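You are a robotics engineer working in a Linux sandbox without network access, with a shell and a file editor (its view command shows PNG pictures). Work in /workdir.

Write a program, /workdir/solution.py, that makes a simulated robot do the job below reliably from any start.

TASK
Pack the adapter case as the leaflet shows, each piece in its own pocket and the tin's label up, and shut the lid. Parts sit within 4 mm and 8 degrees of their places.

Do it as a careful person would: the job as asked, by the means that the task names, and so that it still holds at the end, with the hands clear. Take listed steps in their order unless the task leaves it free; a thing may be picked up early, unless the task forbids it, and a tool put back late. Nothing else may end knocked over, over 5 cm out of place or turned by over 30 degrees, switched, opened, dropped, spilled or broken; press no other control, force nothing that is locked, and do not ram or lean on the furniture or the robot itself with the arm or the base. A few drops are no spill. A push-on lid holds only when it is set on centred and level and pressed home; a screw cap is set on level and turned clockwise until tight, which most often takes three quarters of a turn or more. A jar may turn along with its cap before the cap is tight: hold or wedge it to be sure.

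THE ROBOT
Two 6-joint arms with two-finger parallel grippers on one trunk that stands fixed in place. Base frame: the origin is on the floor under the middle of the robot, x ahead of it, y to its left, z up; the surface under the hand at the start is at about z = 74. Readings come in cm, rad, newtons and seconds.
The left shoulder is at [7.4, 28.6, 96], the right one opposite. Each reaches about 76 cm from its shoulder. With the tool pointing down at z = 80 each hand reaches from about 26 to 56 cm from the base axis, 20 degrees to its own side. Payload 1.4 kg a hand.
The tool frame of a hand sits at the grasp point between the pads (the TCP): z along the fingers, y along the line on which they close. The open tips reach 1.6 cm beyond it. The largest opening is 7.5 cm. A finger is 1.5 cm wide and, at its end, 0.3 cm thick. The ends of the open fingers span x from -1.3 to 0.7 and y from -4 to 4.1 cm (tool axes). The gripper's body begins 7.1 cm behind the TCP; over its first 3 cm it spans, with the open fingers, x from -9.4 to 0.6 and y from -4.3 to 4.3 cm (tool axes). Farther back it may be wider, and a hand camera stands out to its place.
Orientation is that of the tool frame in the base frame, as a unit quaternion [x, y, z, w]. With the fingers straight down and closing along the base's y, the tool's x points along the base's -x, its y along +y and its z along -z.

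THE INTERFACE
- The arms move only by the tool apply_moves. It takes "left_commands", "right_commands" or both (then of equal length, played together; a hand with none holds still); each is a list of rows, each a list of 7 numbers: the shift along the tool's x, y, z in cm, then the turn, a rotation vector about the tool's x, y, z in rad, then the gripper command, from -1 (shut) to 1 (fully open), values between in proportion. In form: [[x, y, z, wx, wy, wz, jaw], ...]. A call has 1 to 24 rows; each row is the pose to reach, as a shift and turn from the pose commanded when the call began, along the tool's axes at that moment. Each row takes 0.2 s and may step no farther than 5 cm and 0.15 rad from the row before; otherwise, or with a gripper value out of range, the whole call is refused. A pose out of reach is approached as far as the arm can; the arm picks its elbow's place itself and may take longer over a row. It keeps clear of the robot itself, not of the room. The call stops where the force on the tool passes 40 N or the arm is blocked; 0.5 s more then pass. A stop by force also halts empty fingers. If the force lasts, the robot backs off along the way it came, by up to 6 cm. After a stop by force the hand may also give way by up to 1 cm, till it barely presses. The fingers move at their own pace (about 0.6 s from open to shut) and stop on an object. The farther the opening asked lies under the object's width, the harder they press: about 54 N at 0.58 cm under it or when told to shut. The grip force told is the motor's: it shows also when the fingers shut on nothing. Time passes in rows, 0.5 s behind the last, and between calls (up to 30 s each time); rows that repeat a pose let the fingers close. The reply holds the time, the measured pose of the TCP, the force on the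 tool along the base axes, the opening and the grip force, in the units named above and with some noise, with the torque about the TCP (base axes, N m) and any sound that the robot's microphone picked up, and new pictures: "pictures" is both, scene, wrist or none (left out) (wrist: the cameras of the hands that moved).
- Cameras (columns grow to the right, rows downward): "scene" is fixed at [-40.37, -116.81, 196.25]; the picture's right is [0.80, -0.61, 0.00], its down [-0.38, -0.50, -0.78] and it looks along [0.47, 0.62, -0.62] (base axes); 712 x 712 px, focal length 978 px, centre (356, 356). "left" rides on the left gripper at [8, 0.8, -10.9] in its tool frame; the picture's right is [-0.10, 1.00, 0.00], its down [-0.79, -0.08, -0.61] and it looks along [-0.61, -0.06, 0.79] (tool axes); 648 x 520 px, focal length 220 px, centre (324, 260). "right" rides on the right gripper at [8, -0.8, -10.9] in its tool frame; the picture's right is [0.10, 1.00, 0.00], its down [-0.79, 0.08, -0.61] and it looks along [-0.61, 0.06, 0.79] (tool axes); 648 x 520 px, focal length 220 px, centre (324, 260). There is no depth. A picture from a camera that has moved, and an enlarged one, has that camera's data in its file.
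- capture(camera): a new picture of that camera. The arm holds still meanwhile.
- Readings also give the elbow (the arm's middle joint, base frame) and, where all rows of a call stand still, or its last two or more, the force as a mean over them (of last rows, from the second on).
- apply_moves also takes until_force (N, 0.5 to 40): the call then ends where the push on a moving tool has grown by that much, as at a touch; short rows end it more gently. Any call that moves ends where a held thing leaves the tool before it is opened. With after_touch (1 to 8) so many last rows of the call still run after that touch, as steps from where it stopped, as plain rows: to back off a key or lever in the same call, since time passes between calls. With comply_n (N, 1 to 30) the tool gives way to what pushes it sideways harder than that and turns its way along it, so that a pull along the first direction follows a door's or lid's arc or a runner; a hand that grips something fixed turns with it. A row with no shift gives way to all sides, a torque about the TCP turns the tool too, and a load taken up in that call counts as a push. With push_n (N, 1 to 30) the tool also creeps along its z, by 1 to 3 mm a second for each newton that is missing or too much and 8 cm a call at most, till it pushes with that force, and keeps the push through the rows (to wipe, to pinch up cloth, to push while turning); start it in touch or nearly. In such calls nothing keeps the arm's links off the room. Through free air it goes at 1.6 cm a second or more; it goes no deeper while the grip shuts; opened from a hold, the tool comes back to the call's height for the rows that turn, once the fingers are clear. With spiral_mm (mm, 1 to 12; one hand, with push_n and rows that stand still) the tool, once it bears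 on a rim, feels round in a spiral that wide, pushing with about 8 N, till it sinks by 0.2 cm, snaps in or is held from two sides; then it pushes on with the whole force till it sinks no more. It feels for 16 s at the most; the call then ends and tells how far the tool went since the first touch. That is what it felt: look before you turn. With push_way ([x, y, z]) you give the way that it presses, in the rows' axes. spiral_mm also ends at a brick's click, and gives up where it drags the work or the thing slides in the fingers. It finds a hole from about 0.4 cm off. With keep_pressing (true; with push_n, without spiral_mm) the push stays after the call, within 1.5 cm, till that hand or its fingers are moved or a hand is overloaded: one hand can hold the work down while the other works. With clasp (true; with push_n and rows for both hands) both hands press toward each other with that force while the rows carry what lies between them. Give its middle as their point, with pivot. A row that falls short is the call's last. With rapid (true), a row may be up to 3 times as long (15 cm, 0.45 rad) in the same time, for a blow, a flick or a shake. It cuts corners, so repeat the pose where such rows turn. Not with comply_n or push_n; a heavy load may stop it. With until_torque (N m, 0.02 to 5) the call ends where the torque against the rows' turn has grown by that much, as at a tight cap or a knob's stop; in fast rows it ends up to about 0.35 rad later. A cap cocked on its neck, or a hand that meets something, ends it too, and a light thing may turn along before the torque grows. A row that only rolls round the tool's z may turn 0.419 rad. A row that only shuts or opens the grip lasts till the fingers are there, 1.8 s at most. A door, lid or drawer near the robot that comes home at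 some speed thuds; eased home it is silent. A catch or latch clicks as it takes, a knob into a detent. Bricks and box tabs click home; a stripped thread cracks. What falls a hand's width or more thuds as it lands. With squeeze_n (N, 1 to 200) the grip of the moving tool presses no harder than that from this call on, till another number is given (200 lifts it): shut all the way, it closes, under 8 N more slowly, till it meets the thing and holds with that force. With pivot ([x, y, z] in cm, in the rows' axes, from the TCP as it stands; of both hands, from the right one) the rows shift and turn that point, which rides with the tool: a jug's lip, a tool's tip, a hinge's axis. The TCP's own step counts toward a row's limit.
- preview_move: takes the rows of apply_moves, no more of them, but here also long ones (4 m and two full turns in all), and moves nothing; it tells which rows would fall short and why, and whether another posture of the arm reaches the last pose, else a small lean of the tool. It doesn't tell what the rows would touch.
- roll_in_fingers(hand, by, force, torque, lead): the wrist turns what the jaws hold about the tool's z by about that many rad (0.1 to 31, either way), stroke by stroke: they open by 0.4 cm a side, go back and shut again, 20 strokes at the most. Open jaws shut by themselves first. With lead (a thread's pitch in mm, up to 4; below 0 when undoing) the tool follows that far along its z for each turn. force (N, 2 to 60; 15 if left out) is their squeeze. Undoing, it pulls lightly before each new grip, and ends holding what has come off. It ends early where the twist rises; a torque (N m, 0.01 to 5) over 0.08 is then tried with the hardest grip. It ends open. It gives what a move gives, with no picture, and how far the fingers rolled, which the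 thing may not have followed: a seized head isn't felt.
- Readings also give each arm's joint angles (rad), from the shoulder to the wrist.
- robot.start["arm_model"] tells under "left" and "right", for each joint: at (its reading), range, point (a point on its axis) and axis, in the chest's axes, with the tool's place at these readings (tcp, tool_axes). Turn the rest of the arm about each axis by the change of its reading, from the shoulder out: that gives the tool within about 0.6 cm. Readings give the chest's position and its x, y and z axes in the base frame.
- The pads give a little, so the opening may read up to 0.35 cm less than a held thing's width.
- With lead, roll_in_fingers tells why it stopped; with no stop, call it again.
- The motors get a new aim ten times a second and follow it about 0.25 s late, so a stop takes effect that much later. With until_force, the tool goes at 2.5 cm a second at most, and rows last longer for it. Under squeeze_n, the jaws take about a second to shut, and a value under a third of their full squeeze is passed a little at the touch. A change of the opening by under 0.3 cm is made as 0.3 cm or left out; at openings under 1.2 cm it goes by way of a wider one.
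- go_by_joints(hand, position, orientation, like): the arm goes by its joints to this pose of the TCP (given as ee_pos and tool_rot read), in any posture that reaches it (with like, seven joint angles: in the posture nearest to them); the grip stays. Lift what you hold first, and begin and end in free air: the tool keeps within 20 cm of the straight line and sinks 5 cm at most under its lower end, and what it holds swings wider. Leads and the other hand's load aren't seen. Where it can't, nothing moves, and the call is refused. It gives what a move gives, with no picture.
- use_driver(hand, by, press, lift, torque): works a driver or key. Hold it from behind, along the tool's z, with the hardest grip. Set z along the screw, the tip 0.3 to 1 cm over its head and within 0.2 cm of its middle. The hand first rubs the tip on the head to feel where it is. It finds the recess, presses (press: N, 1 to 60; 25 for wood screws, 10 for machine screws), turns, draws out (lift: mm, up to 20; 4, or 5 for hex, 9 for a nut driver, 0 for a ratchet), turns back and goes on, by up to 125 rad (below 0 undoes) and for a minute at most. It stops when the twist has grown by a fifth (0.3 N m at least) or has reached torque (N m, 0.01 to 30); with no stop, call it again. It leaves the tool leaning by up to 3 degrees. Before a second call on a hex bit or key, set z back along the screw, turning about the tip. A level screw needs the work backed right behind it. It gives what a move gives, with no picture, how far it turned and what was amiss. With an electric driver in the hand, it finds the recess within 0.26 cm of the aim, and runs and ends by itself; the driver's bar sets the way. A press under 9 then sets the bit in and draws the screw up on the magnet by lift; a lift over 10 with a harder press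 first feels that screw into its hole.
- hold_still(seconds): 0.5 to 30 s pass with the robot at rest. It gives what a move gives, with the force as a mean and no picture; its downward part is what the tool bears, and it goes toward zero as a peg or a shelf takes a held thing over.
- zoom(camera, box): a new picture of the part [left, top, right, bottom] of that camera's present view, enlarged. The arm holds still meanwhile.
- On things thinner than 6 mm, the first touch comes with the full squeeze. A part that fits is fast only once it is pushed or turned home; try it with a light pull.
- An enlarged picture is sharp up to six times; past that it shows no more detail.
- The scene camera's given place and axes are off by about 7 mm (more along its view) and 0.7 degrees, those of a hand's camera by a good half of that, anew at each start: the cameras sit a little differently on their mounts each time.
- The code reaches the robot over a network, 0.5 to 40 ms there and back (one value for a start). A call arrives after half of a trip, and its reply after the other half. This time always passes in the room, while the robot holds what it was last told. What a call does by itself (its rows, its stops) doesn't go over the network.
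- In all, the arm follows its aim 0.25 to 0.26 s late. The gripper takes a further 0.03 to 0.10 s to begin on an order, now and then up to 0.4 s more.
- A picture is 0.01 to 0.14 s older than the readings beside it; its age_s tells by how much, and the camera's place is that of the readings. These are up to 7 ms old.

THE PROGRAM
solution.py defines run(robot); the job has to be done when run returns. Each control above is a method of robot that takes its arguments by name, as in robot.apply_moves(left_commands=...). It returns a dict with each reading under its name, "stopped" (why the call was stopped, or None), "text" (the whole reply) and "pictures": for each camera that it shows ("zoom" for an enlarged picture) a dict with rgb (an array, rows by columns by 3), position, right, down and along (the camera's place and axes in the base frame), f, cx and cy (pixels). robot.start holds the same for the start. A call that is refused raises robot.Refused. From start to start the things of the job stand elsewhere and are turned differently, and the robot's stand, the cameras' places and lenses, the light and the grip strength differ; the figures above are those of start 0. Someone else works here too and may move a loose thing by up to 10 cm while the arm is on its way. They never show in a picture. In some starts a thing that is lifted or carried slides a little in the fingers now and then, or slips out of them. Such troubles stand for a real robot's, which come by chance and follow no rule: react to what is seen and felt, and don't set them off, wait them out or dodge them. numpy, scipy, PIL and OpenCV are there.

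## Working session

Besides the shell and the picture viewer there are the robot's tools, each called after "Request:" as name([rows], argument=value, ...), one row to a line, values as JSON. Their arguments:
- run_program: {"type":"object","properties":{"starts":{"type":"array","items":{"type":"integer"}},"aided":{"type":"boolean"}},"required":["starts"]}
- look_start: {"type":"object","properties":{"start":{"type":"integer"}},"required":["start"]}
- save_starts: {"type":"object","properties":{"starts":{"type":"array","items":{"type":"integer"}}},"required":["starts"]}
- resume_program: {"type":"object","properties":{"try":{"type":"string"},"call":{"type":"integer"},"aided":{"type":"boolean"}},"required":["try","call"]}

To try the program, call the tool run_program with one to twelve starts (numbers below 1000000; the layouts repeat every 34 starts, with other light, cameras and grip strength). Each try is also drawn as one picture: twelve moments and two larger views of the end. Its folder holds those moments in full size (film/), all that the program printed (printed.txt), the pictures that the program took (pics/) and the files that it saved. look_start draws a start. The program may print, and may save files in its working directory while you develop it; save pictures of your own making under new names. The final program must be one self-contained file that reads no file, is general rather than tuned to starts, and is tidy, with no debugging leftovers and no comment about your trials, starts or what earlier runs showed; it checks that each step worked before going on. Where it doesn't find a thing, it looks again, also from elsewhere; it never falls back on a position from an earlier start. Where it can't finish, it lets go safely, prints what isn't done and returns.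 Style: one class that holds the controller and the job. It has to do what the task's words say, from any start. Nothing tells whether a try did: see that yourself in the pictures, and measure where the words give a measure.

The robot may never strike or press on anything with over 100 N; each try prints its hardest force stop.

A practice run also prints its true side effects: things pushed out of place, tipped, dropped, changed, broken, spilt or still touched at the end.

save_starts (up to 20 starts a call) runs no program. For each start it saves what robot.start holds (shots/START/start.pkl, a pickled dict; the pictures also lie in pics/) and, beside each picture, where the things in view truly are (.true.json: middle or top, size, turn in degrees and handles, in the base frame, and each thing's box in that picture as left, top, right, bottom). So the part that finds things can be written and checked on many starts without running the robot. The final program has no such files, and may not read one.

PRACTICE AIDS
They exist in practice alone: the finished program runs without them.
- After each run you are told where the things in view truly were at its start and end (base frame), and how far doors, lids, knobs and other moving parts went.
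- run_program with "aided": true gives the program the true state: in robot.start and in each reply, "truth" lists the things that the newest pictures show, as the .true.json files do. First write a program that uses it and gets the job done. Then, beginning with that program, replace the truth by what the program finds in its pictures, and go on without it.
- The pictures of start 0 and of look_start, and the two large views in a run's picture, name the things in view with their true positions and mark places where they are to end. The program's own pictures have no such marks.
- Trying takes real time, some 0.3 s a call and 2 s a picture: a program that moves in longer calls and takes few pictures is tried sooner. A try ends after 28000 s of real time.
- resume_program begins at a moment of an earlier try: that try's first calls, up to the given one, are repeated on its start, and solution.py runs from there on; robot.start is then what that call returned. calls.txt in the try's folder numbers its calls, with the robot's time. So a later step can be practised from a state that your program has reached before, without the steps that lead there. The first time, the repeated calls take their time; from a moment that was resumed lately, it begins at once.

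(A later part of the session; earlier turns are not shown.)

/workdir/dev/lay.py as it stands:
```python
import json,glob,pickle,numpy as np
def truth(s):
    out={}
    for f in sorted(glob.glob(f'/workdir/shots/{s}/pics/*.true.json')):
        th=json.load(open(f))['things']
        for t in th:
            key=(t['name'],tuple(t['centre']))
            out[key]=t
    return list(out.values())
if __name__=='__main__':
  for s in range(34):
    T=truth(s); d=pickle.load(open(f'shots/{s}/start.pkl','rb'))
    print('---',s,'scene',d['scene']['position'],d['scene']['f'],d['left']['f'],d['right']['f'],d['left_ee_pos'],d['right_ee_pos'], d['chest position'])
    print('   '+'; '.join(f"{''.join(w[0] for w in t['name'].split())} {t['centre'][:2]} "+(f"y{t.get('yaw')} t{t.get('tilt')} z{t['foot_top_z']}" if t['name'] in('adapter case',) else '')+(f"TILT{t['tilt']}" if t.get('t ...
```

```bash
cd /workdir; python3 - <<'E'
import pickle
d=pickle.load(open('shots/0/start.pkl','rb'))
print(d.keys())
E
sed -i "s/d\['scene'\]/P['scene']/g; s/d\['left'\]/P['left']/g; s/d\['right'\]/P['right']/g; s/'rb'))$/'rb')); P=d['pictures']/" dev/lay.py; python3 dev/lay.py
```

```text
dict_keys(['stopped', 'text', 'time_s', 'left_ee_pos', 'left_tool_rot', 'left_force', 'left_ft_torque', 'left_opening', 'left_grasp_force', 'left_joint angles', 'left_elbow', 'right_ee_pos', 'right_tool_rot', 'right_force', 'right_ft_torque', 'right_opening', 'right_grasp_force', 'right_joint angles', 'right_elbow', 'chest position', 'chest axes', 'pictures', 'arm_model'])
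--- 0 scene [ -40.37 -116.81  196.25] 978.1 219.7 219.7 [26.92, 4.9, 96.15] [32.02, -23.08, 99.16] [0.01, 0.01, 96.0]
   ac [37.0, -2.0] y142.0 t0 z[74.0, 76.6]; lpr [52.3, 21.5] ; ldh [26.9, 28.1] ; spr [37.4, 23.9] ; sdh [35.1, 34.4] ; ris [32.3, -28.9] ; yis [40.5, -25.4] ; pis [53.1, -26.6] ; bis [57.0, -16.8] ; ba [27.4, -23.5] ; ba [32.9, -21.7] ; st [27.4, 19.6] ; acl [29.5, -11.5] now105.0; oc [36.5, -59.5] 
--- 1 scene [ 39.18 -73.29 150.93] 812.2 219.7 219.7 [25.58, 9.07, 99.68] [33.37, -21.01, 96.01] [0.01, -0.0, 95.99]
   ac [48.5, 2.0] y-98.0 t0 z[74.0, 76.6]; lpr [71.1, 11.2] ; ldh [52.1, 22.4] ; spr [40.6, 21.6] ; sdh [29.5, 22.0] ; ris [60.2, -21.1] ; yis [31.5, -20.6] ; pis [36.3, 10.5] ; bis [32.3, -5.8] ; ba [58.7, -29.0] ; ba [36.4, -19.3] ; st [29.9, 35.8] ; acl [60.5, 0.4] now105.0; oc [41.5, -59.5] 
--- 2 scene [ 17.82 -25.92 188.69] 649.5 219.7 219.7 [27.49, 44.66, 95.94] [24.87, -47.98, 98.77] [0.01, 0.01, 96.0]
   ac [34.0, 3.5] y-175.0 t0 z[74.0, 76.6]; lpr [46.0, 19.4] ; ldh [31.6, 35.9] ; spr [56.3, 6.9] ; sdh [27.0, 21.0] ; ris [30.3, -26.5] ; yis [57.9, -8.1] ; pis [51.5, -27.9] ; bis [32.9, -34.2] ; ba [43.7, -24.3] ; ba [40.6, -18.1] ; st [37.8, 17.3] ; bsp [29.0, 62.3] TILT90; ysp [24.0, 62.3] TILT90; rsp [34.0, 62.3] TILT90; gsp [39.0, 62.3] TILT90
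--- 3 scene [ 31.2  -82.99 105.92] 641.2 219.7 219.7 [29.63, 15.33, 99.44] [31.39, -11.43, 96.05] [-0.01, -0.03, 96.03]
   ac [38.9, 10.5] y-101.0 t0 z[74.0, 76.6]; lpr [43.7, 45.3] ; ldh [41.8, 32.3] ; spr [59.2, 29.7] ; sdh [28.1, 26.6] ; ris [22.2, 8.4] ; yis [40.7, -9.2] ; pis [49.1, -22.8] ; bis [25.1, -15.8] ; ba [41.1, -27.9] ; ba [39.7, -18.1] ; st [26.0, -7.3] ; acl [50.9, 8.2] now105.0; l [72.3, -11.9] 
--- 4 scene [  18.41 -106.99  171.12] 978.1 219.7 219.7 [30.72, 12.33, 96.09] [31.03, -12.61, 96.2] [-0.0, 0.0, 96.02]
   ac [45.6, 6.1] y-88.0 t0 z[74.0, 76.6]; lpr [70.9, 34.0] ; ldh [55.5, 24.2] ; spr [57.9, 36.5] ; sdh [31.1, 1.1] ; ris [28.5, -20.6] ; yis [35.2, -9.1] ; pis [46.3, -10.7] ; bis [44.1, -22.8] ; ba [46.4, -30.4] ; ba [30.1, -4.7] ; st [36.0, 33.2] ; acl [57.8, 6.6] now105.0
--- 5 scene [-26.06 -87.97 180.18] 821.5 219.7 219.7 [31.49, 10.91, 96.06] [34.73, -18.68, 95.99] [0.01, -0.01, 95.99]
   ac [47.9, -4.5] y-117.0 t0 z[74.0, 76.6]; lpr [66.1, 25.2] ; ldh [29.9, 17.2] ; spr [56.6, 17.1] ; sdh [40.0, 37.1] ; ris [42.2, -32.9] ; yis [54.4, -29.5] ; pis [31.5, -5.6] ; bis [49.1, -24.2] ; ba [28.8, 8.0] ; ba [28.4, -14.8] ; st [28.9, 25.1] ; acl [58.8, -9.9] now105.0
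--- 6 scene [ 12.28 -61.2  158.12] 615.5 219.7 219.7 [25.66, 9.1, 101.28] [30.8, -12.59, 96.08] [0.01, -0.0, 96.0]
   ac [58.5, 6.5] y-81.0 t0 z[74.0, 76.6]; lpr [55.3, 27.5] ; ldh [41.9, 23.1] ; spr [33.2, 29.7] ; sdh [53.7, 36.9] ; ris [42.4, -11.4] ; yis [23.4, -15.0] ; pis [47.3, -34.9] ; bis [44.2, -19.5] ; ba [38.1, -29.5] ; ba [33.5, -10.4] ; st [29.1, -0.3] ; l [68.7, -29.9] 
--- 7 scene [ 13.37  72.3  155.88] 775.5 219.7 219.7 [30.7, 12.97, 96.17] [30.23, -14.13, 98.88] [0.01, 0.0, 96.0]
   ac [52.4, -5.5] y72.0 t0 z[74.0, 76.6]; lpr [39.0, 19.3] ; ldh [50.2, 13.1] ; spr [39.4, 40.2] ; sdh [56.9, 26.5] ; ris [65.6, -22.8] ; yis [33.5, 0.0] ; pis [28.1, -27.4] ; bis [35.4, -16.8] ; ba [45.5, -30.1] ; ba [53.9, -23.7] ; st [29.9, 35.2] ; acl [40.8, -1.8] now105.0
--- 8 scene [ -0.91  17.02 213.58] 874.7 219.7 219.7 [31.63, 23.49, 95.99] [30.1, -39.62, 95.68] [0.0, 0.02, 96.0]
   ac [46.5, 15.8] y-93.0 t0 z[74.0, 76.6]; lpr [57.7, 34.2] ; ldh [30.3, 12.1] ; spr [38.8, 36.4] ; ris [48.4, -27.7] ; yis [33.0, 3.9] ; pis [50.2, -22.2] ; bis [46.0, -3.9] ; ba [34.2, -9.7] ; ba [38.1, -9.1] ; st [38.4, 47.7] ; oc [41.5, -49.5] ; nc [50.5, -49.5] ; acl [58.7, 15.1] now105.0; bmliw [38.0, -61.9] now-0.0; bmlwt [38.0, -65.0] now-0.0
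--- 9 scene [ 15.86  26.74 182.15] 630.2 219.7 219.7 [25.95, 8.72, 101.4] [34.55, -18.81, 96.1] [0.0, -0.01, 95.98]
   ac [47.7, 5.0] y2.0 t0 z[74.0, 76.6]; lpr [60.8, 24.7] ; ldh [30.5, 40.6] ; spr [45.7, 20.2] ; sdh [44.3, 27.9] ; ris [35.9, -31.7] ; yis [40.5, -19.0] ; pis [45.9, -17.9] ; bis [52.0, -28.7] ; ba [57.3, -31.2] ; ba [29.1, -26.7] ; st [30.0, -6.1] ; acl [47.2, 17.2] now105.0
--- 10 scene [-38.22 -84.52 229.78] 978.1 219.7 219.7 [35.26, 18.02, 96.09] [25.91, -8.36, 100.06] [-0.01, 0.0, 96.0]
   ac [39.2, 7.2] y105.0 t0 z[74.0, 76.6]; lpr [41.2, 39.9] ; ldh [25.0, -13.4] ; spr [21.1, 33.2] ; sdh [31.0, 24.2] ; ris [45.6, -18.4] ; yis [36.2, -16.0] ; pis [31.8, -9.8] ; bis [23.6, -21.9] ; ba [41.4, -14.5] ; ba [38.9, -30.3] ; st [57.2, 30.9] ; acl [27.4, 4.1] now105.0
--- 11 scene [ 15.89 -62.81 170.32] 680.8 219.7 219.7 [26.54, 6.2, 96.19] [32.64, -22.24, 100.42] [-0.01, -0.02, 95.99]
   ac [27.1, -8.6] y-89.0 t0 z[74.0, 76.6]; lpr [45.6, 3.9] ; ldh [46.3, 24.2] ; spr [36.7, 25.0] ; sdh [18.8, 32.1] ; ris [50.3, -5.5] ; yis [52.9, -20.0] ; pis [48.1, -15.1] ; bis [31.2, -28.6] ; ba [24.9, -26.5] ; ba [38.8, -32.4] ; st [28.9, 14.1] ; acl [39.2, -8.5] now105.0; l [67.5, -34.0] 
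--- 12 scene [-14.18 -72.71 226.38] 978.1 219.7 219.7 [35.24, 17.78, 95.95] [26.05, -8.3, 101.34] [0.01, 0.02, 95.99]
   ac [50.2, 4.4] y92.0 t0 z[74.0, 76.6]; lpr [60.1, 38.4] ; ldh [32.6, 21.8] ; spr [50.9, 28.3] ; sdh [67.0, 30.7] ; ris [55.0, -13.9] ; yis [28.1, -23.4] ; pis [36.1, -11.8] ; bis [34.3, 3.0] ; ba [49.7, -12.2] ; ba [23.6, -2.6] ; st [24.7, 25.6] ; acl [38.0, 3.9] now105.0
--- 13 scene [-15.69 -90.41 227.19] 978.1 219.7 219.7 [31.26, 11.8, 96.14] [30.79, -12.65, 98.78] [0.01, 0.0, 96.01]
   ac [42.6, 6.2] y-178.0 t0 z[74.0, 76.6]; lpr [47.6, 38.7] ; ldh [39.3, 35.2] ; spr [26.3, 24.4] ; sdh [59.1, 26.1] ; ris [37.2, 21.6] ; yis [43.5, -13.2] ; pis [54.4, -20.5] ; bis [23.9, -6.8] ; ba [31.7, -28.7] ; ba [42.4, -25.3] ; st [27.6, 35.0] ; acl [43.0, -6.0] now105.0
--- 14 scene [ -17.79 -128.02  201.53] 978.1 219.7 219.7 [30.79, 12.76, 96.18] [30.94, -12.26, 96.11] [-0.01, 0.02, 96.01]
   ac [49.4, -13.8] y43.0 t0 z[74.0, 76.6]; lpr [65.4, 11.4] ; ldh [43.2, 12.8] ; spr [42.0, 20.5] ; sdh [55.0, 21.9] ; ris [45.6, -37.4] ; yis [53.3, 2.8] ; pis [32.4, -15.5] ; bis [38.7, -39.7] ; ba [29.2, 1.4] ; ba [34.4, -32.8] ; st [31.9, 11.2] ; acl [41.1, -4.8] now105.0
--- 15 scene [ 22.49 -56.5  168.91] 685.4 219.7 219.7 [32.67, 21.7, 96.01] [28.54, -42.72, 100.04] [-0.01, 0.01, 96.0]
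   ac [35.7, 7.6] y-49.0 t0 z[74.0, 76.6]; lpr [38.3, 39.2] ; ldh [37.7, 30.5] ; spr [61.8, 34.0] ; sdh [51.9, 36.5] ; ris [43.7, -26.1] ; yis [33.0, -9.5] ; pis [49.1, -13.8] ; bis [36.7, -16.4] ; ba [53.4, -2.9] ; ba [57.6, -18.0] ; st [26.7, 28.7] ; acl [44.8, 15.6] now105.0; oc [36.5, -54.5] ; nc [45.5, -54.5] ; bmliw [33.0, -66.9] now-0.0
--- 16 scene [  -6.61 -126.38  191.87] 978.1 219.7 219.7 [35.03, 18.38, 96.12] [32.24, -8.79, 96.13] [0.01, 0.0, 96.0]
   ac [49.1, 8.3] y-168.0 t0 z[74.0, 76.6]; lpr [55.2, 38.2] ; ldh [36.2, 29.3] ; spr [46.3, 33.8] ; sdh [24.2, 38.4] ; ris [29.6, -3.5] ; yis [55.0, -5.2] ; pis [42.4, -33.7] ; bis [52.2, -22.0] ; ba [67.1, 0.7] ; ba [30.5, 17.3] ; st [48.5, 23.8] ; acl [51.6, -3.6] now105.0; l [70.6, -28.0] 
--- 17 scene [-23.86 -96.63 210.12] 978.1 219.7 219.7 [31.3, 11.83, 96.13] [34.34, -19.3, 96.09] [-0.01, 0.01, 96.01]
   ac [36.0, 3.8] y125.0 t0 z[74.0, 76.6]; lpr [53.5, 42.2] ; ldh [28.6, 33.3] ; spr [49.8, 30.1] ; sdh [42.9, 37.6] ; ris [53.0, -3.7] ; yis [44.0, -24.3] ; pis [45.7, -15.1] ; bis [56.7, -11.0] ; ba [40.2, -21.1] ; ba [34.9, -18.0] ; st [34.8, 24.4] ; acl [26.1, -3.2] now105.0; l [71.9, -20.5] ; oc [36.5, -54.5] ; nc [45.5, -54.5] 
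--- 18 scene [ -12.93 -106.66  154.57] 978.1 219.7 219.7 [31.94, 10.1, 96.01] [34.83, -18.52, 95.99] [-0.0, 0.0, 96.01]
   ac [39.1, 4.5] y-80.0 t0 z[74.0, 76.6]; lpr [35.7, 33.9] ; ldh [24.8, 19.6] ; spr [20.1, 5.9] ; sdh [47.8, 30.2] ; ris [39.4, -14.0] ; yis [25.5, -13.8] ; pis [38.0, -39.6] ; bis [33.8, -14.9] ; ba [25.7, -7.4] ; ba [19.8, -24.3] ; st [26.6, 34.5] ; acl [51.1, 6.6] now105.0; l [66.4, -20.8] 
--- 19 scene [ -31.57 -142.89  179.17] 978.1 219.7 219.7 [30.81, 37.39, 95.9] [29.93, -25.68, 100.35] [-0.0, -0.01, 96.01]
   ac [34.9, -2.5] y72.0 t0 z[74.0, 76.6]; lpr [25.2, 27.1] ; ldh [46.2, 31.1] ; spr [51.8, -11.3] ; sdh [36.8, 27.1] ; ris [46.1, -43.3] ; yis [40.5, -39.9] ; pis [31.8, -25.5] ; bis [40.3, -20.4] ; ba [22.6, -20.9] ; ba [59.8, -6.0] ; st [58.4, 9.4] ; bsp [29.0, 57.3] TILT90; rsp [34.0, 57.3] TILT90; ysp [24.0, 57.3] TILT90; gsp [39.0, 57.3] TILT90
--- 20 scene [ 17.48  13.09 190.47] 707.1 219.7 219.7 [28.5, 31.44, 100.91] [27.21, 0.37, 96.05] [-0.01, 0.01, 96.0]
   ac [53.0, 18.6] y167.0 t0 z[74.0, 76.6]; lpr [28.8, 49.0] ; ldh [29.1, 18.7] ; spr [22.7, 34.7] ; sdh [30.1, 37.2] ; ris [34.8, 10.2] ; yis [24.1, 11.2] ; pis [22.7, -12.3] ; bis [41.4, -18.7] ; ba [27.6, 25.3] ; ba [25.9, 6.4] ; st [39.8, 35.2] ; acl [50.2, 6.7] now105.0
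--- 21 scene [-67.85 -90.9  183.26] 978.1 219.7 219.7 [34.91, 18.39, 96.12] [31.42, -11.06, 99.04] [0.0, 0.0, 96.01]
   ac [48.9, 13.1] y161.0 t0 z[74.0, 76.6]; lpr [64.2, 32.2] ; ldh [27.2, -5.2] ; spr [27.9, 13.8] ; sdh [38.8, 45.7] ; ris [36.3, -10.7] ; yis [33.1, -33.5] ; pis [38.7, -24.7] ; bis [29.0, -27.8] ; ba [39.6, -5.3] ; ba [46.2, -13.7] ; st [49.9, 33.2] ; acl [45.0, 1.6] now105.0; l [68.0, -23.7] 
--- 22 scene [ 11.74 -79.57 203.93] 903.5 219.7 219.7 [36.64, 23.22, 95.94] [30.82, -12.84, 96.04] [-0.0, 0.01, 95.98]
   ac [48.5, 4.1] y-104.0 t0 z[74.0, 76.6]; lpr [31.1, 26.7] ; ldh [29.2, 18.2] ; spr [59.0, 33.0] ; sdh [44.6, 38.0] ; ris [41.8, -30.4] ; yis [29.8, -4.5] ; pis [47.4, -12.7] ; bis [38.5, -12.7] ; ba [36.6, -17.8] ; ba [38.7, -25.7] ; st [66.6, 19.5] ; acl [60.3, 1.2] now105.0
--- 23 scene [ -40.41 -128.74  173.78] 978.1 219.7 219.7 [33.14, 21.28, 96.09] [31.74, -10.06, 96.11] [-0.0, 0.01, 96.0]
   ac [38.5, 4.7] y-12.0 t0 z[74.0, 76.6]; lpr [36.7, 40.8] ; ldh [32.2, 21.4] ; spr [61.9, 32.1] ; sdh [46.0, 25.3] ; ris [43.6, -30.1] ; yis [54.8, -5.3] ; pis [62.8, -23.0] ; bis [56.3, -16.7] ; ba [49.1, -8.6] ; ba [39.5, -9.4] ; st [60.3, 5.3] ; acl [41.0, 16.6] now105.0
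--- 24 scene [ -2.54 -89.18 226.82] 978.1 219.7 219.7 [32.73, 21.65, 96.05] [26.78, -5.32, 96.14] [-0.0, 0.0, 95.99]
   ac [61.4, 19.7] y155.0 t0 z[74.0, 76.6]; lpr [40.6, 17.4] ; ldh [26.5, 49.8] ; spr [29.3, 36.4] ; sdh [60.8, 35.4] ; ris [36.4, 2.4] ; yis [53.5, -19.5] ; pis [29.4, -14.0] ; bis [31.9, -8.7] ; ba [32.6, -3.5] ; ba [51.5, -6.3] ; st [48.0, 44.1] ; acl [56.3, 8.7] now105.0
--- 25 scene [-43.74 -61.82 229.69] 978.1 219.7 219.7 [29.13, 41.58, 95.89] [36.5, -21.71, 95.99] [-0.01, 0.0, 95.99]
   ac [51.7, 1.4] y-93.0 t0 z[74.0, 76.6]; lpr [62.6, 30.2] ; ldh [37.0, 22.0] ; spr [36.9, 5.3] ; sdh [62.9, 18.1] ; ris [33.1, -9.6] ; yis [32.6, -28.2] ; pis [51.1, -15.1] ; bis [58.1, -33.1] ; ba [40.9, -26.6] ; ba [39.8, -11.8] ; st [44.3, 34.0] ; ysp [34.0, 62.3] TILT90; bsp [39.0, 62.3] TILT90; rsp [44.0, 62.3] TILT90; gsp [49.0, 62.3] TILT90
--- 26 scene [  24.73 -109.01  171.74] 978.1 219.7 219.7 [29.99, 39.6, 95.95] [34.09, -27.18, 96.13] [-0.0, -0.02, 96.0]
   ac [50.5, -12.1] y13.0 t0 z[74.0, 76.6]; lpr [44.6, 8.6] ; ldh [32.4, -14.3] ; spr [58.1, 7.3] ; sdh [41.9, 22.2] ; ris [40.2, -27.3] ; yis [58.3, -38.2] ; pis [31.5, -22.3] ; bis [32.0, -38.2] ; ba [45.6, -27.2] ; ba [37.7, -40.0] ; st [29.7, 3.1] ; ysp [29.0, 57.3] TILT90; bsp [34.0, 57.3] TILT90; rsp [39.0, 57.3] TILT90; gsp [44.0, 57.3] TILT90
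--- 27 scene [ 11.12 -23.86 218.97] 770.1 219.7 219.7 [32.14, 8.39, 96.05] [32.57, -22.28, 96.05] [0.01, -0.03, 95.99]
   ac [48.4, -4.0] y-82.0 t0 z[74.0, 76.6]; lpr [52.0, 18.6] ; ldh [64.5, 9.5] ; spr [33.7, 22.9] ; sdh [56.3, 26.7] ; ris [34.3, -3.7] ; yis [46.2, -35.6] ; pis [50.0, -30.6] ; bis [53.0, -36.0] ; ba [33.3, -19.1] ; ba [29.5, -4.7] ; st [31.8, 5.7] ; acl [60.4, -2.3] now105.0
--- 28 scene [  23.38 -102.19  172.36] 898.2 219.7 219.7 [29.76, 40.72, 99.59] [30.34, -25.12, 101.46] [-0.0, -0.01, 96.01]
   ac [51.9, -8.4] y151.0 t0 z[74.0, 76.6]; lpr [58.9, 14.0] ; ldh [71.7, 11.6] ; spr [39.9, 27.8] ; sdh [49.5, 16.8] ; ris [34.1, -25.7] ; yis [32.7, -32.4] ; pis [62.1, -30.8] ; bis [59.0, -25.6] ; ba [46.4, -37.6] ; ba [45.9, -23.8] ; st [39.5, 16.1] ; acl [46.0, -19.0] now105.0; ysp [34.0, 62.3] TILT90; bsp [39.0, 62.3] TILT90; rsp [44.0, 62.3] TILT90
--- 29 scene [ 30.73  58.   152.34] 732.0 219.7 219.7 [26.12, 7.83, 100.82] [34.98, -17.92, 96.11] [0.01, -0.01, 96.0]
   ac [50.0, -0.4] y97.0 t0 z[74.0, 76.6]; lpr [29.2, 26.3] ; ldh [41.7, 19.4] ; spr [61.5, 18.6] ; sdh [53.9, 22.7] ; ris [49.1, -25.3] ; yis [50.3, -35.0] ; pis [33.8, -32.1] ; bis [50.2, -19.0] ; ba [40.3, -21.3] ; ba [32.4, 1.1] ; st [33.0, 15.4] ; acl [38.0, -1.9] now105.0; l [76.6, -23.2] 
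--- 30 scene [ 13.75  13.34 185.86] 737.8 219.7 219.7 [27.44, 19.14, 101.75] [26.99, -4.26, 95.98] [0.0, -0.01, 95.99]
   ac [45.1, 13.9] y-71.0 t0 z[74.0, 76.6]; lpr [26.8, 24.3] ; ldh [37.0, 37.8] ; spr [64.7, 24.1] ; sdh [45.7, 39.0] ; ris [23.6, 0.6] ; yis [46.3, -6.3] ; pis [32.5, -21.0] ; bis [23.5, 16.3] ; ba [31.2, -2.2] ; ba [28.1, 12.3] ; st [50.2, 50.6] ; acl [56.6, 17.9] now105.0
--- 31 scene [ 14.51  35.   184.33] 660.8 219.7 219.7 [30.08, 14.56, 96.01] [31.81, -9.49, 95.96] [0.02, 0.0, 96.01]
   ac [37.6, 2.6] y-85.0 t0 z[74.0, 76.6]; lpr [47.1, 31.0] ; ldh [53.4, 15.4] ; spr [49.5, 39.8] ; sdh [24.7, 45.3] ; ris [47.5, -24.7] ; yis [21.8, -2.2] ; pis [20.2, -19.3] ; bis [24.9, -13.8] ; ba [32.3, -27.9] ; ba [30.8, -17.5] ; st [31.1, 23.2] ; acl [49.7, 3.7] now105.0; l [69.5, -23.0] 
--- 32 scene [ 13.15 -67.92 151.93] 777.0 219.7 219.7 [29.18, 16.22, 101.39] [26.66, -6.48, 99.32] [0.0, 0.01, 95.99]
   ac [48.0, 9.5] y-179.0 t0 z[74.0, 76.6]; lpr [57.1, 43.5] ; ldh [34.8, 29.7] ; spr [30.9, 44.5] ; sdh [41.1, 22.0] ; ris [24.1, -14.1] ; yis [39.6, -11.9] ; pis [53.2, -6.3] ; bis [41.6, -28.3] ; ba [33.3, -13.2] ; ba [29.1, -1.2] ; st [46.6, 30.2] ; acl [48.2, -2.6] now105.0
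--- 33 scene [  17.32 -117.52  146.66] 899.2 219.7 219.7 [30.59, 13.05, 96.17] [30.81, -12.86, 96.16] [0.01, -0.02, 96.0]
   ac [39.5, -3.4] y-173.0 t0 z[74.0, 76.6]; lpr [49.8, 41.5] ; ldh [46.5, 13.3] ; spr [24.5, 28.3] ; sdh [37.4, 12.7] ; ris [23.0, -10.8] ; yis [51.8, -15.6] ; pis [45.2, -27.0] ; bis [39.8, -30.4] ; ba [63.0, -6.2] ; ba [56.9, -3.3] ; st [62.2, 5.8] ; acl [40.9, -15.4] now105.0
```

```bash
cd /workdir; cat > dev/mont.py <<'E'
import cv2,numpy as np
def mont(ims,cols,out=None,size=None,labels=None):
    if size is None: size=(ims[0].shape[1],ims[0].shape[0])
    L=[cv2.resize(i,size,interpolation=cv2.INTER_AREA if i.shape[1]>size[0] else cv2.INTER_CUBIC) for i in ims]
    if labels:
        for i,l in zip(L,labels): cv2.putText(i,str(l),(4,18),0,0.6,(0,0,0),3);cv2.putText(i,str(l),(4,18),0,0.6,(0,255,255),1)
    while len(L)%cols: L.append(np.zeros_like(L[0]))
    M=np.vstack([np.hstack(L[i:i+cols]) for i in range(0,len(L),cols)])
    if out: cv2.imwrite(out,M)
    return M
E
cd dev; python3 -c "
from mont import *
for k,r in enumerate([range(2,11),range(11,20)]):
  mont([cv2.imread(f'../shots/{s}/pics/000_scene.png') for s in r],3,f'm{k}.png',(600,600),list(r))
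"
```

```text
(no output)
```

View /workdir/dev/m0.png

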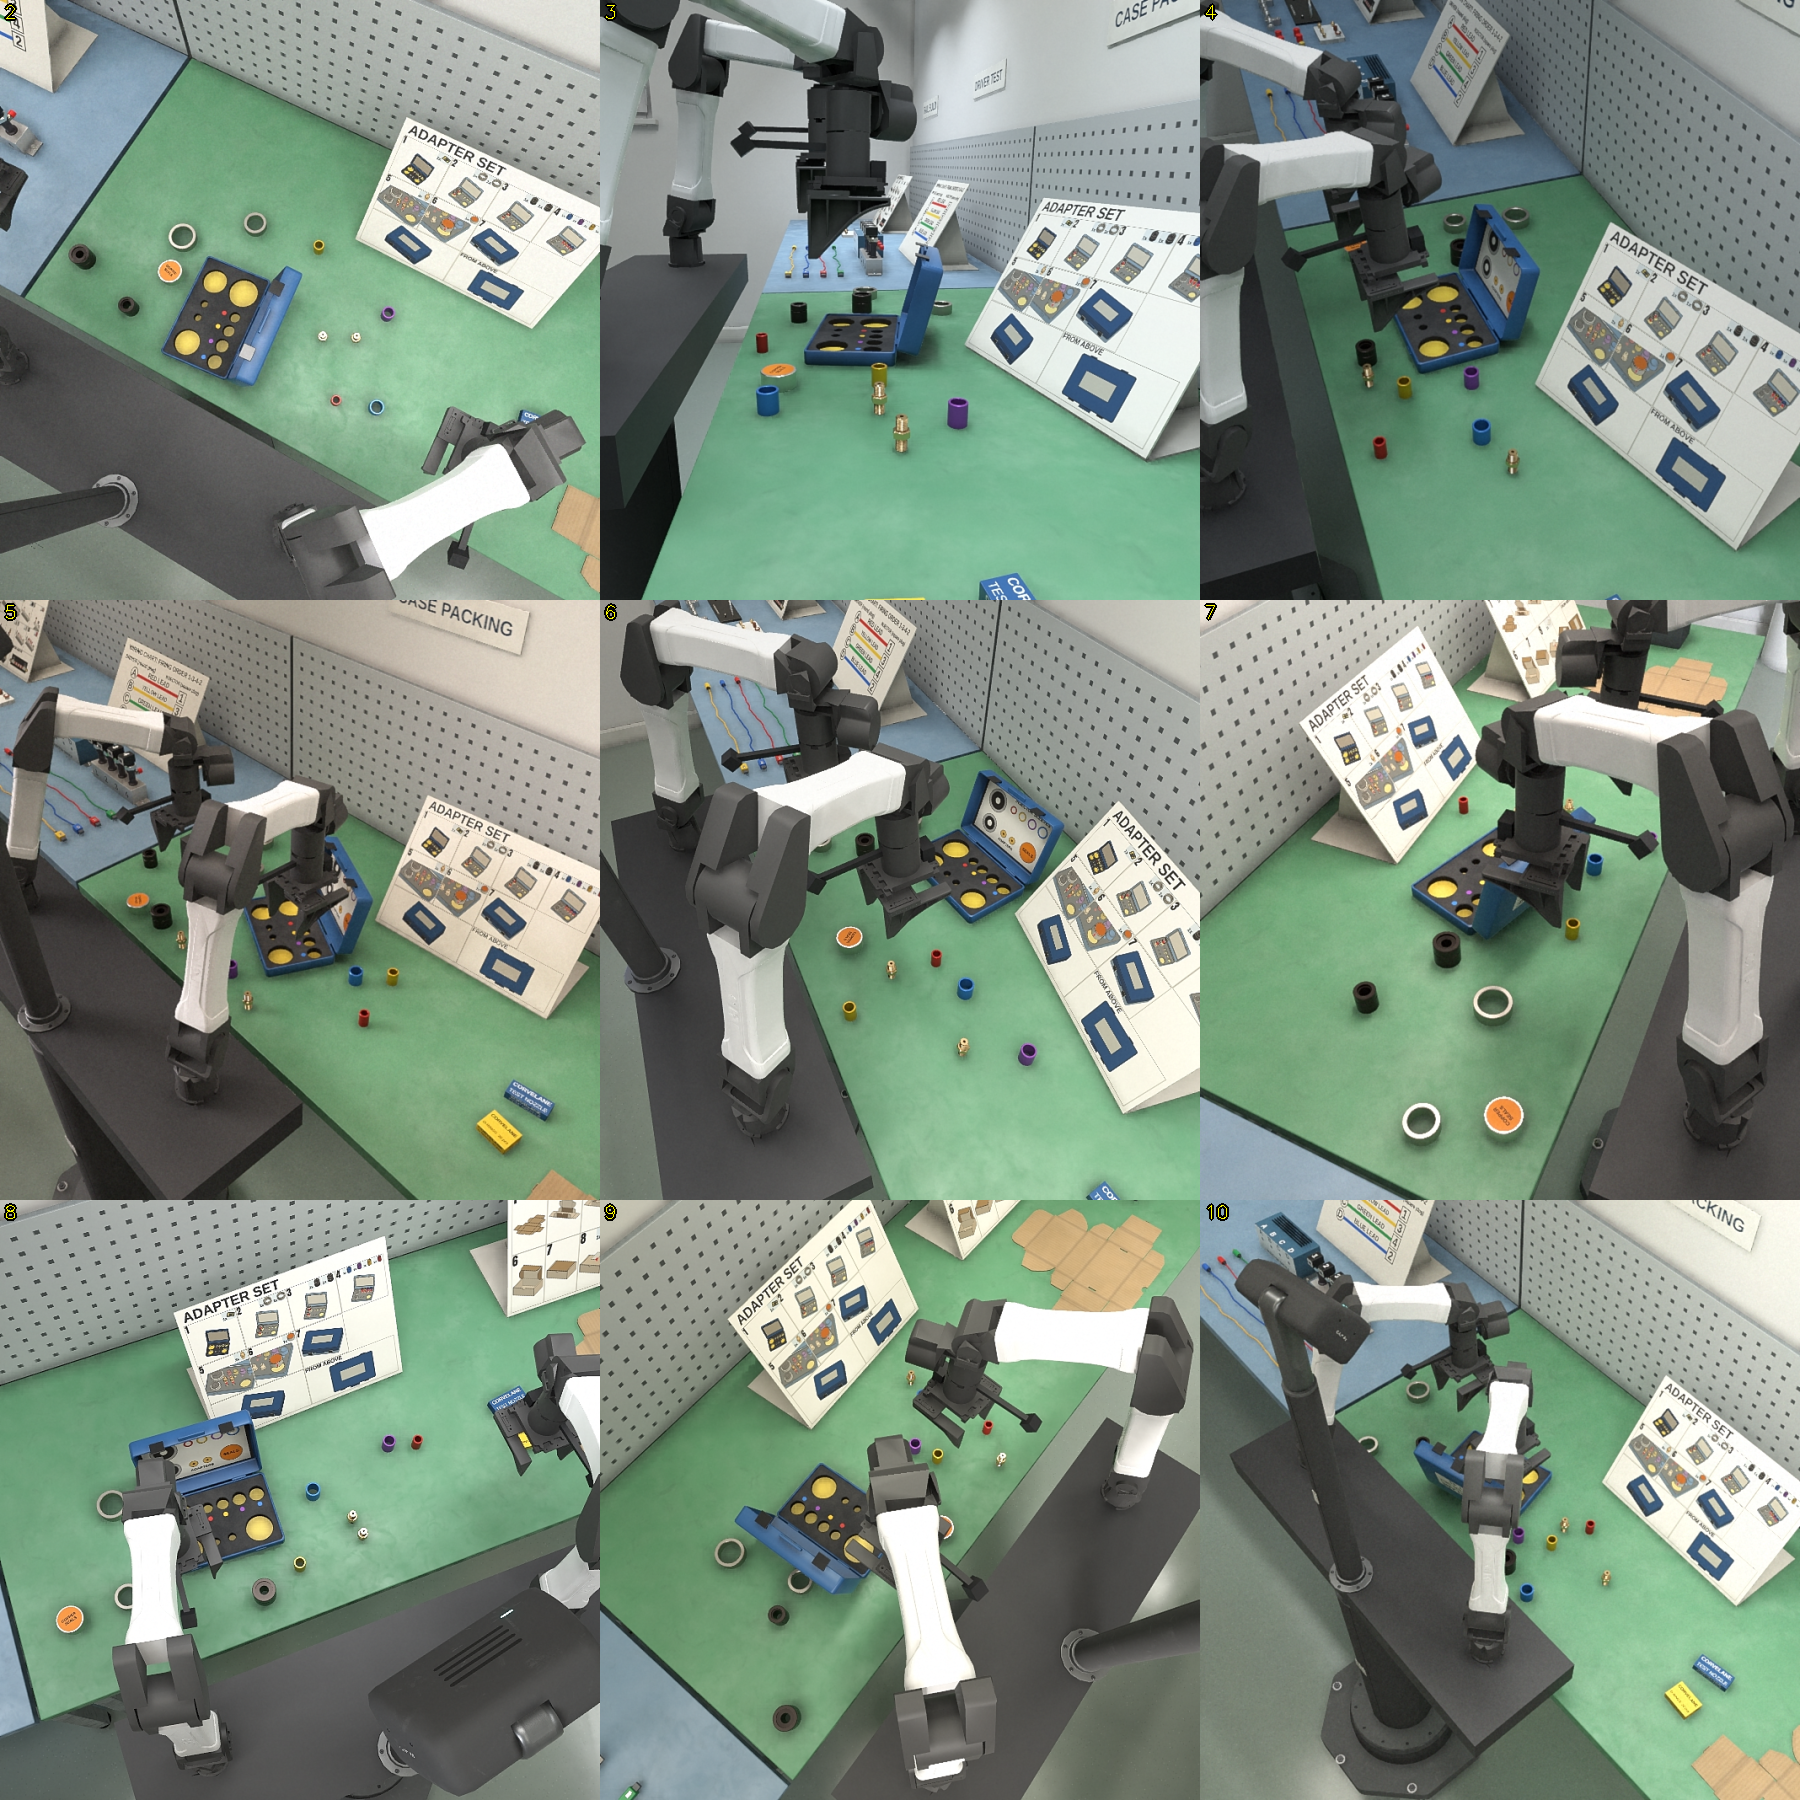

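```bash
cd /workdir; cat > solution.py <<'E'
import numpy as np
def run(robot):
    p = robot.start['pictures']['scene']['position']
    if abs(p[0]-17.82)<.1:
        boxes=[[420,130,712,400],[190,290,370,470],[70,230,330,390],[360,340,480,500]]
    elif abs(p[0]-31.2)<.1:
        boxes=[[430,220,712,540],[230,280,420,450],[170,380,450,550],[460,240,600,380],[570,250,712,390],[460,320,620,440]]
    else:
        boxes=[[200,40,490,290],[140,240,340,440]]
    for b in boxes:
        r=robot.zoom(camera='scene',box=b)
        print(r['text'], {k:(v if k!='rgb' else v.shape) for k,v in r['pictures']['zoom'].items()})
E
```

```text
(no output)
```

Request:
run_program(starts=[2,3])

```text
start 2: the program ran to its end; ended at 0 s after 4 calls; force stops 0; side effects: none; picture: runs/004_start2/film.png
truly, at the start (base frame, cm): adapter case middle [34.0, 3.5, 75.3], turned -175.0 degrees; large pilot ring middle [46.0, 19.4, 75.1], turned 94.0 degrees; large drive hub middle [31.6, 35.9, 76.1], turned -14.0 degrees; small pilot ring middle [56.3, 6.9, 75.1], turned -45.0 degrees; small drive hub middle [27.0, 21.0, 75.9], turned -81.0 degrees; red injector sleeve middle [30.3, -26.5, 75.6], turned -51.0 degrees; yellow injector sleeve middle [57.9, -8.1, 75.6], turned 111.0 degrees; purple injector sleeve middle [51.5, -27.9, 75.6], turned 68.0 degrees; blue injector sleeve middle [32.9, -34.2, 75.6], turned -81.0 degrees; brass adapter middle [43.7, -24.3, 76.1], turned 174.0 degrees; brass adapter middle [40.6, -18.1, 76.1], turned -128.0 degrees; seal tin middle [37.8, 17.3, 75.3], turned -105.0 degrees; blue square plug middle [29.0, 62.3, 74.8], turned 180.0 degrees; yellow square plug middle [24.0, 62.3, 74.8], turned 180.0 degrees; red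 square plug middle [34.0, 62.3, 74.8], turned 180.0 degrees; green square plug middle [39.0, 62.3, 74.8], turned 180.0 degrees
truly, at the end (base frame, cm): adapter case middle [34.0, 3.5, 75.3], turned -175.0 degrees; large pilot ring middle [46.0, 19.4, 75.1], turned 94.0 degrees; large drive hub middle [31.6, 35.9, 76.1], turned -14.0 degrees; small pilot ring middle [56.3, 6.9, 75.1], turned -45.0 degrees; small drive hub middle [27.0, 21.0, 75.9], turned -81.0 degrees; red injector sleeve middle [30.3, -26.5, 75.6], turned -51.0 degrees; yellow injector sleeve middle [57.9, -8.1, 75.6], turned 111.0 degrees; purple injector sleeve middle [51.5, -27.9, 75.6], turned 68.0 degrees; blue injector sleeve middle [32.9, -34.2, 75.6], turned -81.0 degrees; brass adapter middle [43.7, -24.3, 76.1], turned 174.0 degrees; brass adapter middle [40.6, -18.1, 76.1], turned -128.0 degrees; seal tin middle [37.8, 17.3, 75.3], turned -105.0 degrees; blue square plug middle [29.0, 62.3, 74.8], turned 180.0 degrees; yellow square plug middle [24.0, 62.3, 74.8], turned 180.0 degrees; red square plug middle [34.0, 62.3, 74.8], turned 180.0 degrees; green square plug middle [39.0, 62.3, 74.8], turned 180.0 degrees
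2.44 times; it has an f, cx and cy of its own {'position': array([ 17.82, -25.92, 188.69]), 'right': array([ 0.4699, -0.8827,  0.    ]), 'down': array([-0.8497, -0.4523, -0.2712]), 'along': array([ 0.2394,  0.1274, -0.9625]), 'f': 1583.7, 'cx': -156.1, 'cy': 577.9, 'age_s': 0.092, 'rgb': (712, 712, 3)}
3.96 times; it has an f, cx and cy of its own {'position': array([ 17.82, -25.92, 188.69]), 'right': array([ 0.4699, -0.8827,  0.    ]), 'down': array([-0.8497, -0.4523, -0.2712]), 'along': array([ 0.2394,  0.1274, -0.9625]), 'f': 2569.1, 'cx': 656.6, 'cy': 261.1, 'age_s': 0.112, 'rgb': (712, 712, 3)}
2.74 times; it has an f, cx and cy of its own {'position': array([ 17.82, -25.92, 188.69]), 'right': array([ 0.4699, -0.8827,  0.    ]), 'down': array([-0.8497, -0.4523, -0.2712]), 'along': array([ 0.2394,  0.1274, -0.9625]), 'f': 1778.6, 'cx': 783.2, 'cy': 482.0, 'age_s': 0.108, 'rgb': (712, 712, 3)}
4.45 times; it has an f, cx and cy of its own {'position': array([ 17.82, -25.92, 188.69]), 'right': array([ 0.4699, -0.8827,  0.    ]), 'down': array([-0.8497, -0.4523, -0.2712]), 'along': array([ 0.2394,  0.1274, -0.9625]), 'f': 2890.2, 'cx': 71.2, 'cy': 71.2, 'age_s': 0.095, 'rgb': (712, 712, 3)}

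start 3: the program ran to its end; ended at 0 s after 6 calls; force stops 0; side effects: none; picture: runs/004_start3/film.png
truly, at the start (base frame, cm): adapter case middle [38.9, 10.5, 75.3], turned -101.0 degrees; large pilot ring middle [43.7, 45.3, 75.1], turned 156.0 degrees; large drive hub middle [41.8, 32.3, 76.1], turned 60.0 degrees; small pilot ring middle [59.2, 29.7, 75.1], turned -110.0 degrees; small drive hub middle [28.1, 26.6, 75.9], turned -83.0 degrees; red injector sleeve middle [22.2, 8.4, 75.6], turned 88.0 degrees; yellow injector sleeve middle [40.7, -9.2, 75.6], turned -65.0 degrees; purple injector sleeve middle [49.1, -22.8, 75.6], turned -177.0 degrees; blue injector sleeve middle [25.1, -15.8, 75.6], turned -30.0 degrees; brass adapter middle [41.1, -27.9, 76.1], turned -154.0 degrees; brass adapter middle [39.7, -18.1, 76.1], turned -85.0 degrees; seal tin middle [26.0, -7.3, 75.3], turned 63.0 degrees; adapter case lid middle [50.9, 8.2, 83.3], turned to 105.0 degrees (shut 0.0, open 105.0); leaflet middle [72.3, -11.9, 87.3], turned -77.0 degrees
truly, at the end (base frame, cm): adapter case middle [38.9, 10.5, 75.3], turned -101.0 degrees; large pilot ring middle [43.7, 45.3, 75.1], turned 156.0 degrees; large drive hub middle [41.8, 32.3, 76.1], turned 60.0 degrees; small pilot ring middle [59.2, 29.7, 75.1], turned -110.0 degrees; small drive hub middle [28.1, 26.6, 75.9], turned -83.0 degrees; red injector sleeve middle [22.2, 8.4, 75.6], turned 88.0 degrees; yellow injector sleeve middle [40.7, -9.2, 75.6], turned -65.0 degrees; purple injector sleeve middle [49.1, -22.8, 75.6], turned -177.0 degrees; blue injector sleeve middle [25.1, -15.8, 75.6], turned -30.0 degrees; brass adapter middle [41.1, -27.9, 76.1],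 turned -154.0 degrees; brass adapter middle [39.7, -18.1, 76.1], turned -85.0 degrees; seal tin middle [26.0, -7.3, 75.3], turned 63.0 degrees; adapter case lid middle [50.9, 8.2, 83.3], turned to 105.0 degrees (shut 0.0, open 105.0); leaflet middle [72.3, -11.9, 87.3], turned -77.0 degrees
truly, parts that move: adapter case lid turns from 0 (shut) to 105 (open) degrees: 105 at the start, 105 to 105 on the way, 105 at the end
2.23 times; it has an f, cx and cy of its own {'position': array([ 31.2 , -82.99, 105.92]), 'right': array([ 0.99  , -0.1408,  0.    ]), 'down': array([-0.0352, -0.2475, -0.9682]), 'along': array([ 0.1363,  0.9586, -0.25  ]), 'f': 1426.7, 'cx': -80.1, 'cy': 302.6, 'age_s': 0.101, 'rgb': (712, 712, 3)}
3.75 times; it has an f, cx and cy of its own {'position': array([ 31.2 , -82.99, 105.92]), 'right': array([ 0.99  , -0.1408,  0.    ]), 'down': array([-0.0352, -0.2475, -0.9682]), 'along': array([ 0.1363,  0.9586, -0.25  ]), 'f': 2402.8, 'cx': 472.2, 'cy': 322.3, 'age_s': 0.065, 'rgb': (712, 712, 3)}
2.54 times; it has an f, cx and cy of its own {'position': array([ 31.2 , -82.99, 105.92]), 'right': array([ 0.99  , -0.1408,  0.    ]), 'down': array([-0.0352, -0.2475, -0.9682]), 'along': array([ 0.1363,  0.9586, -0.25  ]), 'f': 1630.5, 'cx': 473.0, 'cy': 78.8, 'age_s': 0.105, 'rgb': (712, 712, 3)}
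5.09 times; it has an f, cx and cy of its own {'position': array([ 31.2 , -82.99, 105.92]), 'right': array([ 0.99  , -0.1408,  0.    ]), 'down': array([-0.0352, -0.2475, -0.9682]), 'along': array([ 0.1363,  0.9586, -0.25  ]), 'f': 3261.0, 'cx': -528.9, 'cy': 589.9, 'age_s': 0.058, 'rgb': (712, 712, 3)}
5.01 times; it has an f, cx and cy of its own {'position': array([ 31.2 , -82.99, 105.92]), 'right': array([ 0.99  , -0.1408,  0.    ]), 'down': array([-0.0352, -0.2475, -0.9682]), 'along': array([ 0.1363,  0.9586, -0.25  ]), 'f': 3215.0, 'cx': -1073.0, 'cy': 536.5, 'age_s': 0.088, 'rgb': (712, 712, 3)}
4.45 times; it has an f, cx and cy of its own {'position': array([ 31.2 , -82.99, 105.92]), 'right': array([ 0.99  , -0.1408,  0.    ]), 'down': array([-0.0352, -0.2475, -0.9682]), 'along': array([ 0.1363,  0.9586, -0.25  ]), 'f': 2853.3, 'cx': -462.8, 'cy': 249.2, 'age_s': 0.118, 'rgb': (712, 712, 3)}
```

```bash
cd /workdir; ls runs/004_start2/* runs/004_start3/pics; cat runs/004_start2/calls.txt; cd dev; python3 -c "
from mont import *
import glob
a=sorted(glob.glob('../runs/004_start3/pics/*zoom*.png'));b=sorted(glob.glob('../runs/004_start2/pics/*zoom*.png'))
mont([cv2.imread(f) for f in [a[3],a[4],a[5],b[0]]],2,'m0.png',(900,900))
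mont([cv2.imread(f) for f in [a[1],a[2],b[1],b[2]]],2,'m1.png',(900,900))
"
```

```text
runs/004_start2/calls.txt
runs/004_start2/film.png
runs/004_start2/printed.txt
runs/004_start2/solution.py

runs/004_start2/film:
00_0s.png
01_0s.png
02_0s.png
03_0s.png
04_0s.png
05_0s.png
06_0s.png
07_0s.png
08_0s.png
09_0s.png
10_0s.png
11_0s.png

runs/004_start2/pics:
000_left.json
000_left.png
000_right.json
000_right.png
000_scene.json
000_scene.png
001_zoom.json
001_zoom.png
002_zoom.json
002_zoom.png
003_zoom.json
003_zoom.png
004_zoom.json
004_zoom.png

runs/004_start3/pics:
000_left.json
000_left.png
000_right.json
000_right.png
000_scene.json
000_scene.png
001_zoom.json
001_zoom.png
002_zoom.json
002_zoom.png
003_zoom.json
003_zoom.png
004_zoom.json
004_zoom.png
005_zoom.json
005_zoom.png
006_zoom.json
006_zoom.png
1 0.0 s zoom
2 0.1 s zoom
3 0.1 s zoom
4 0.1 s zoom
```

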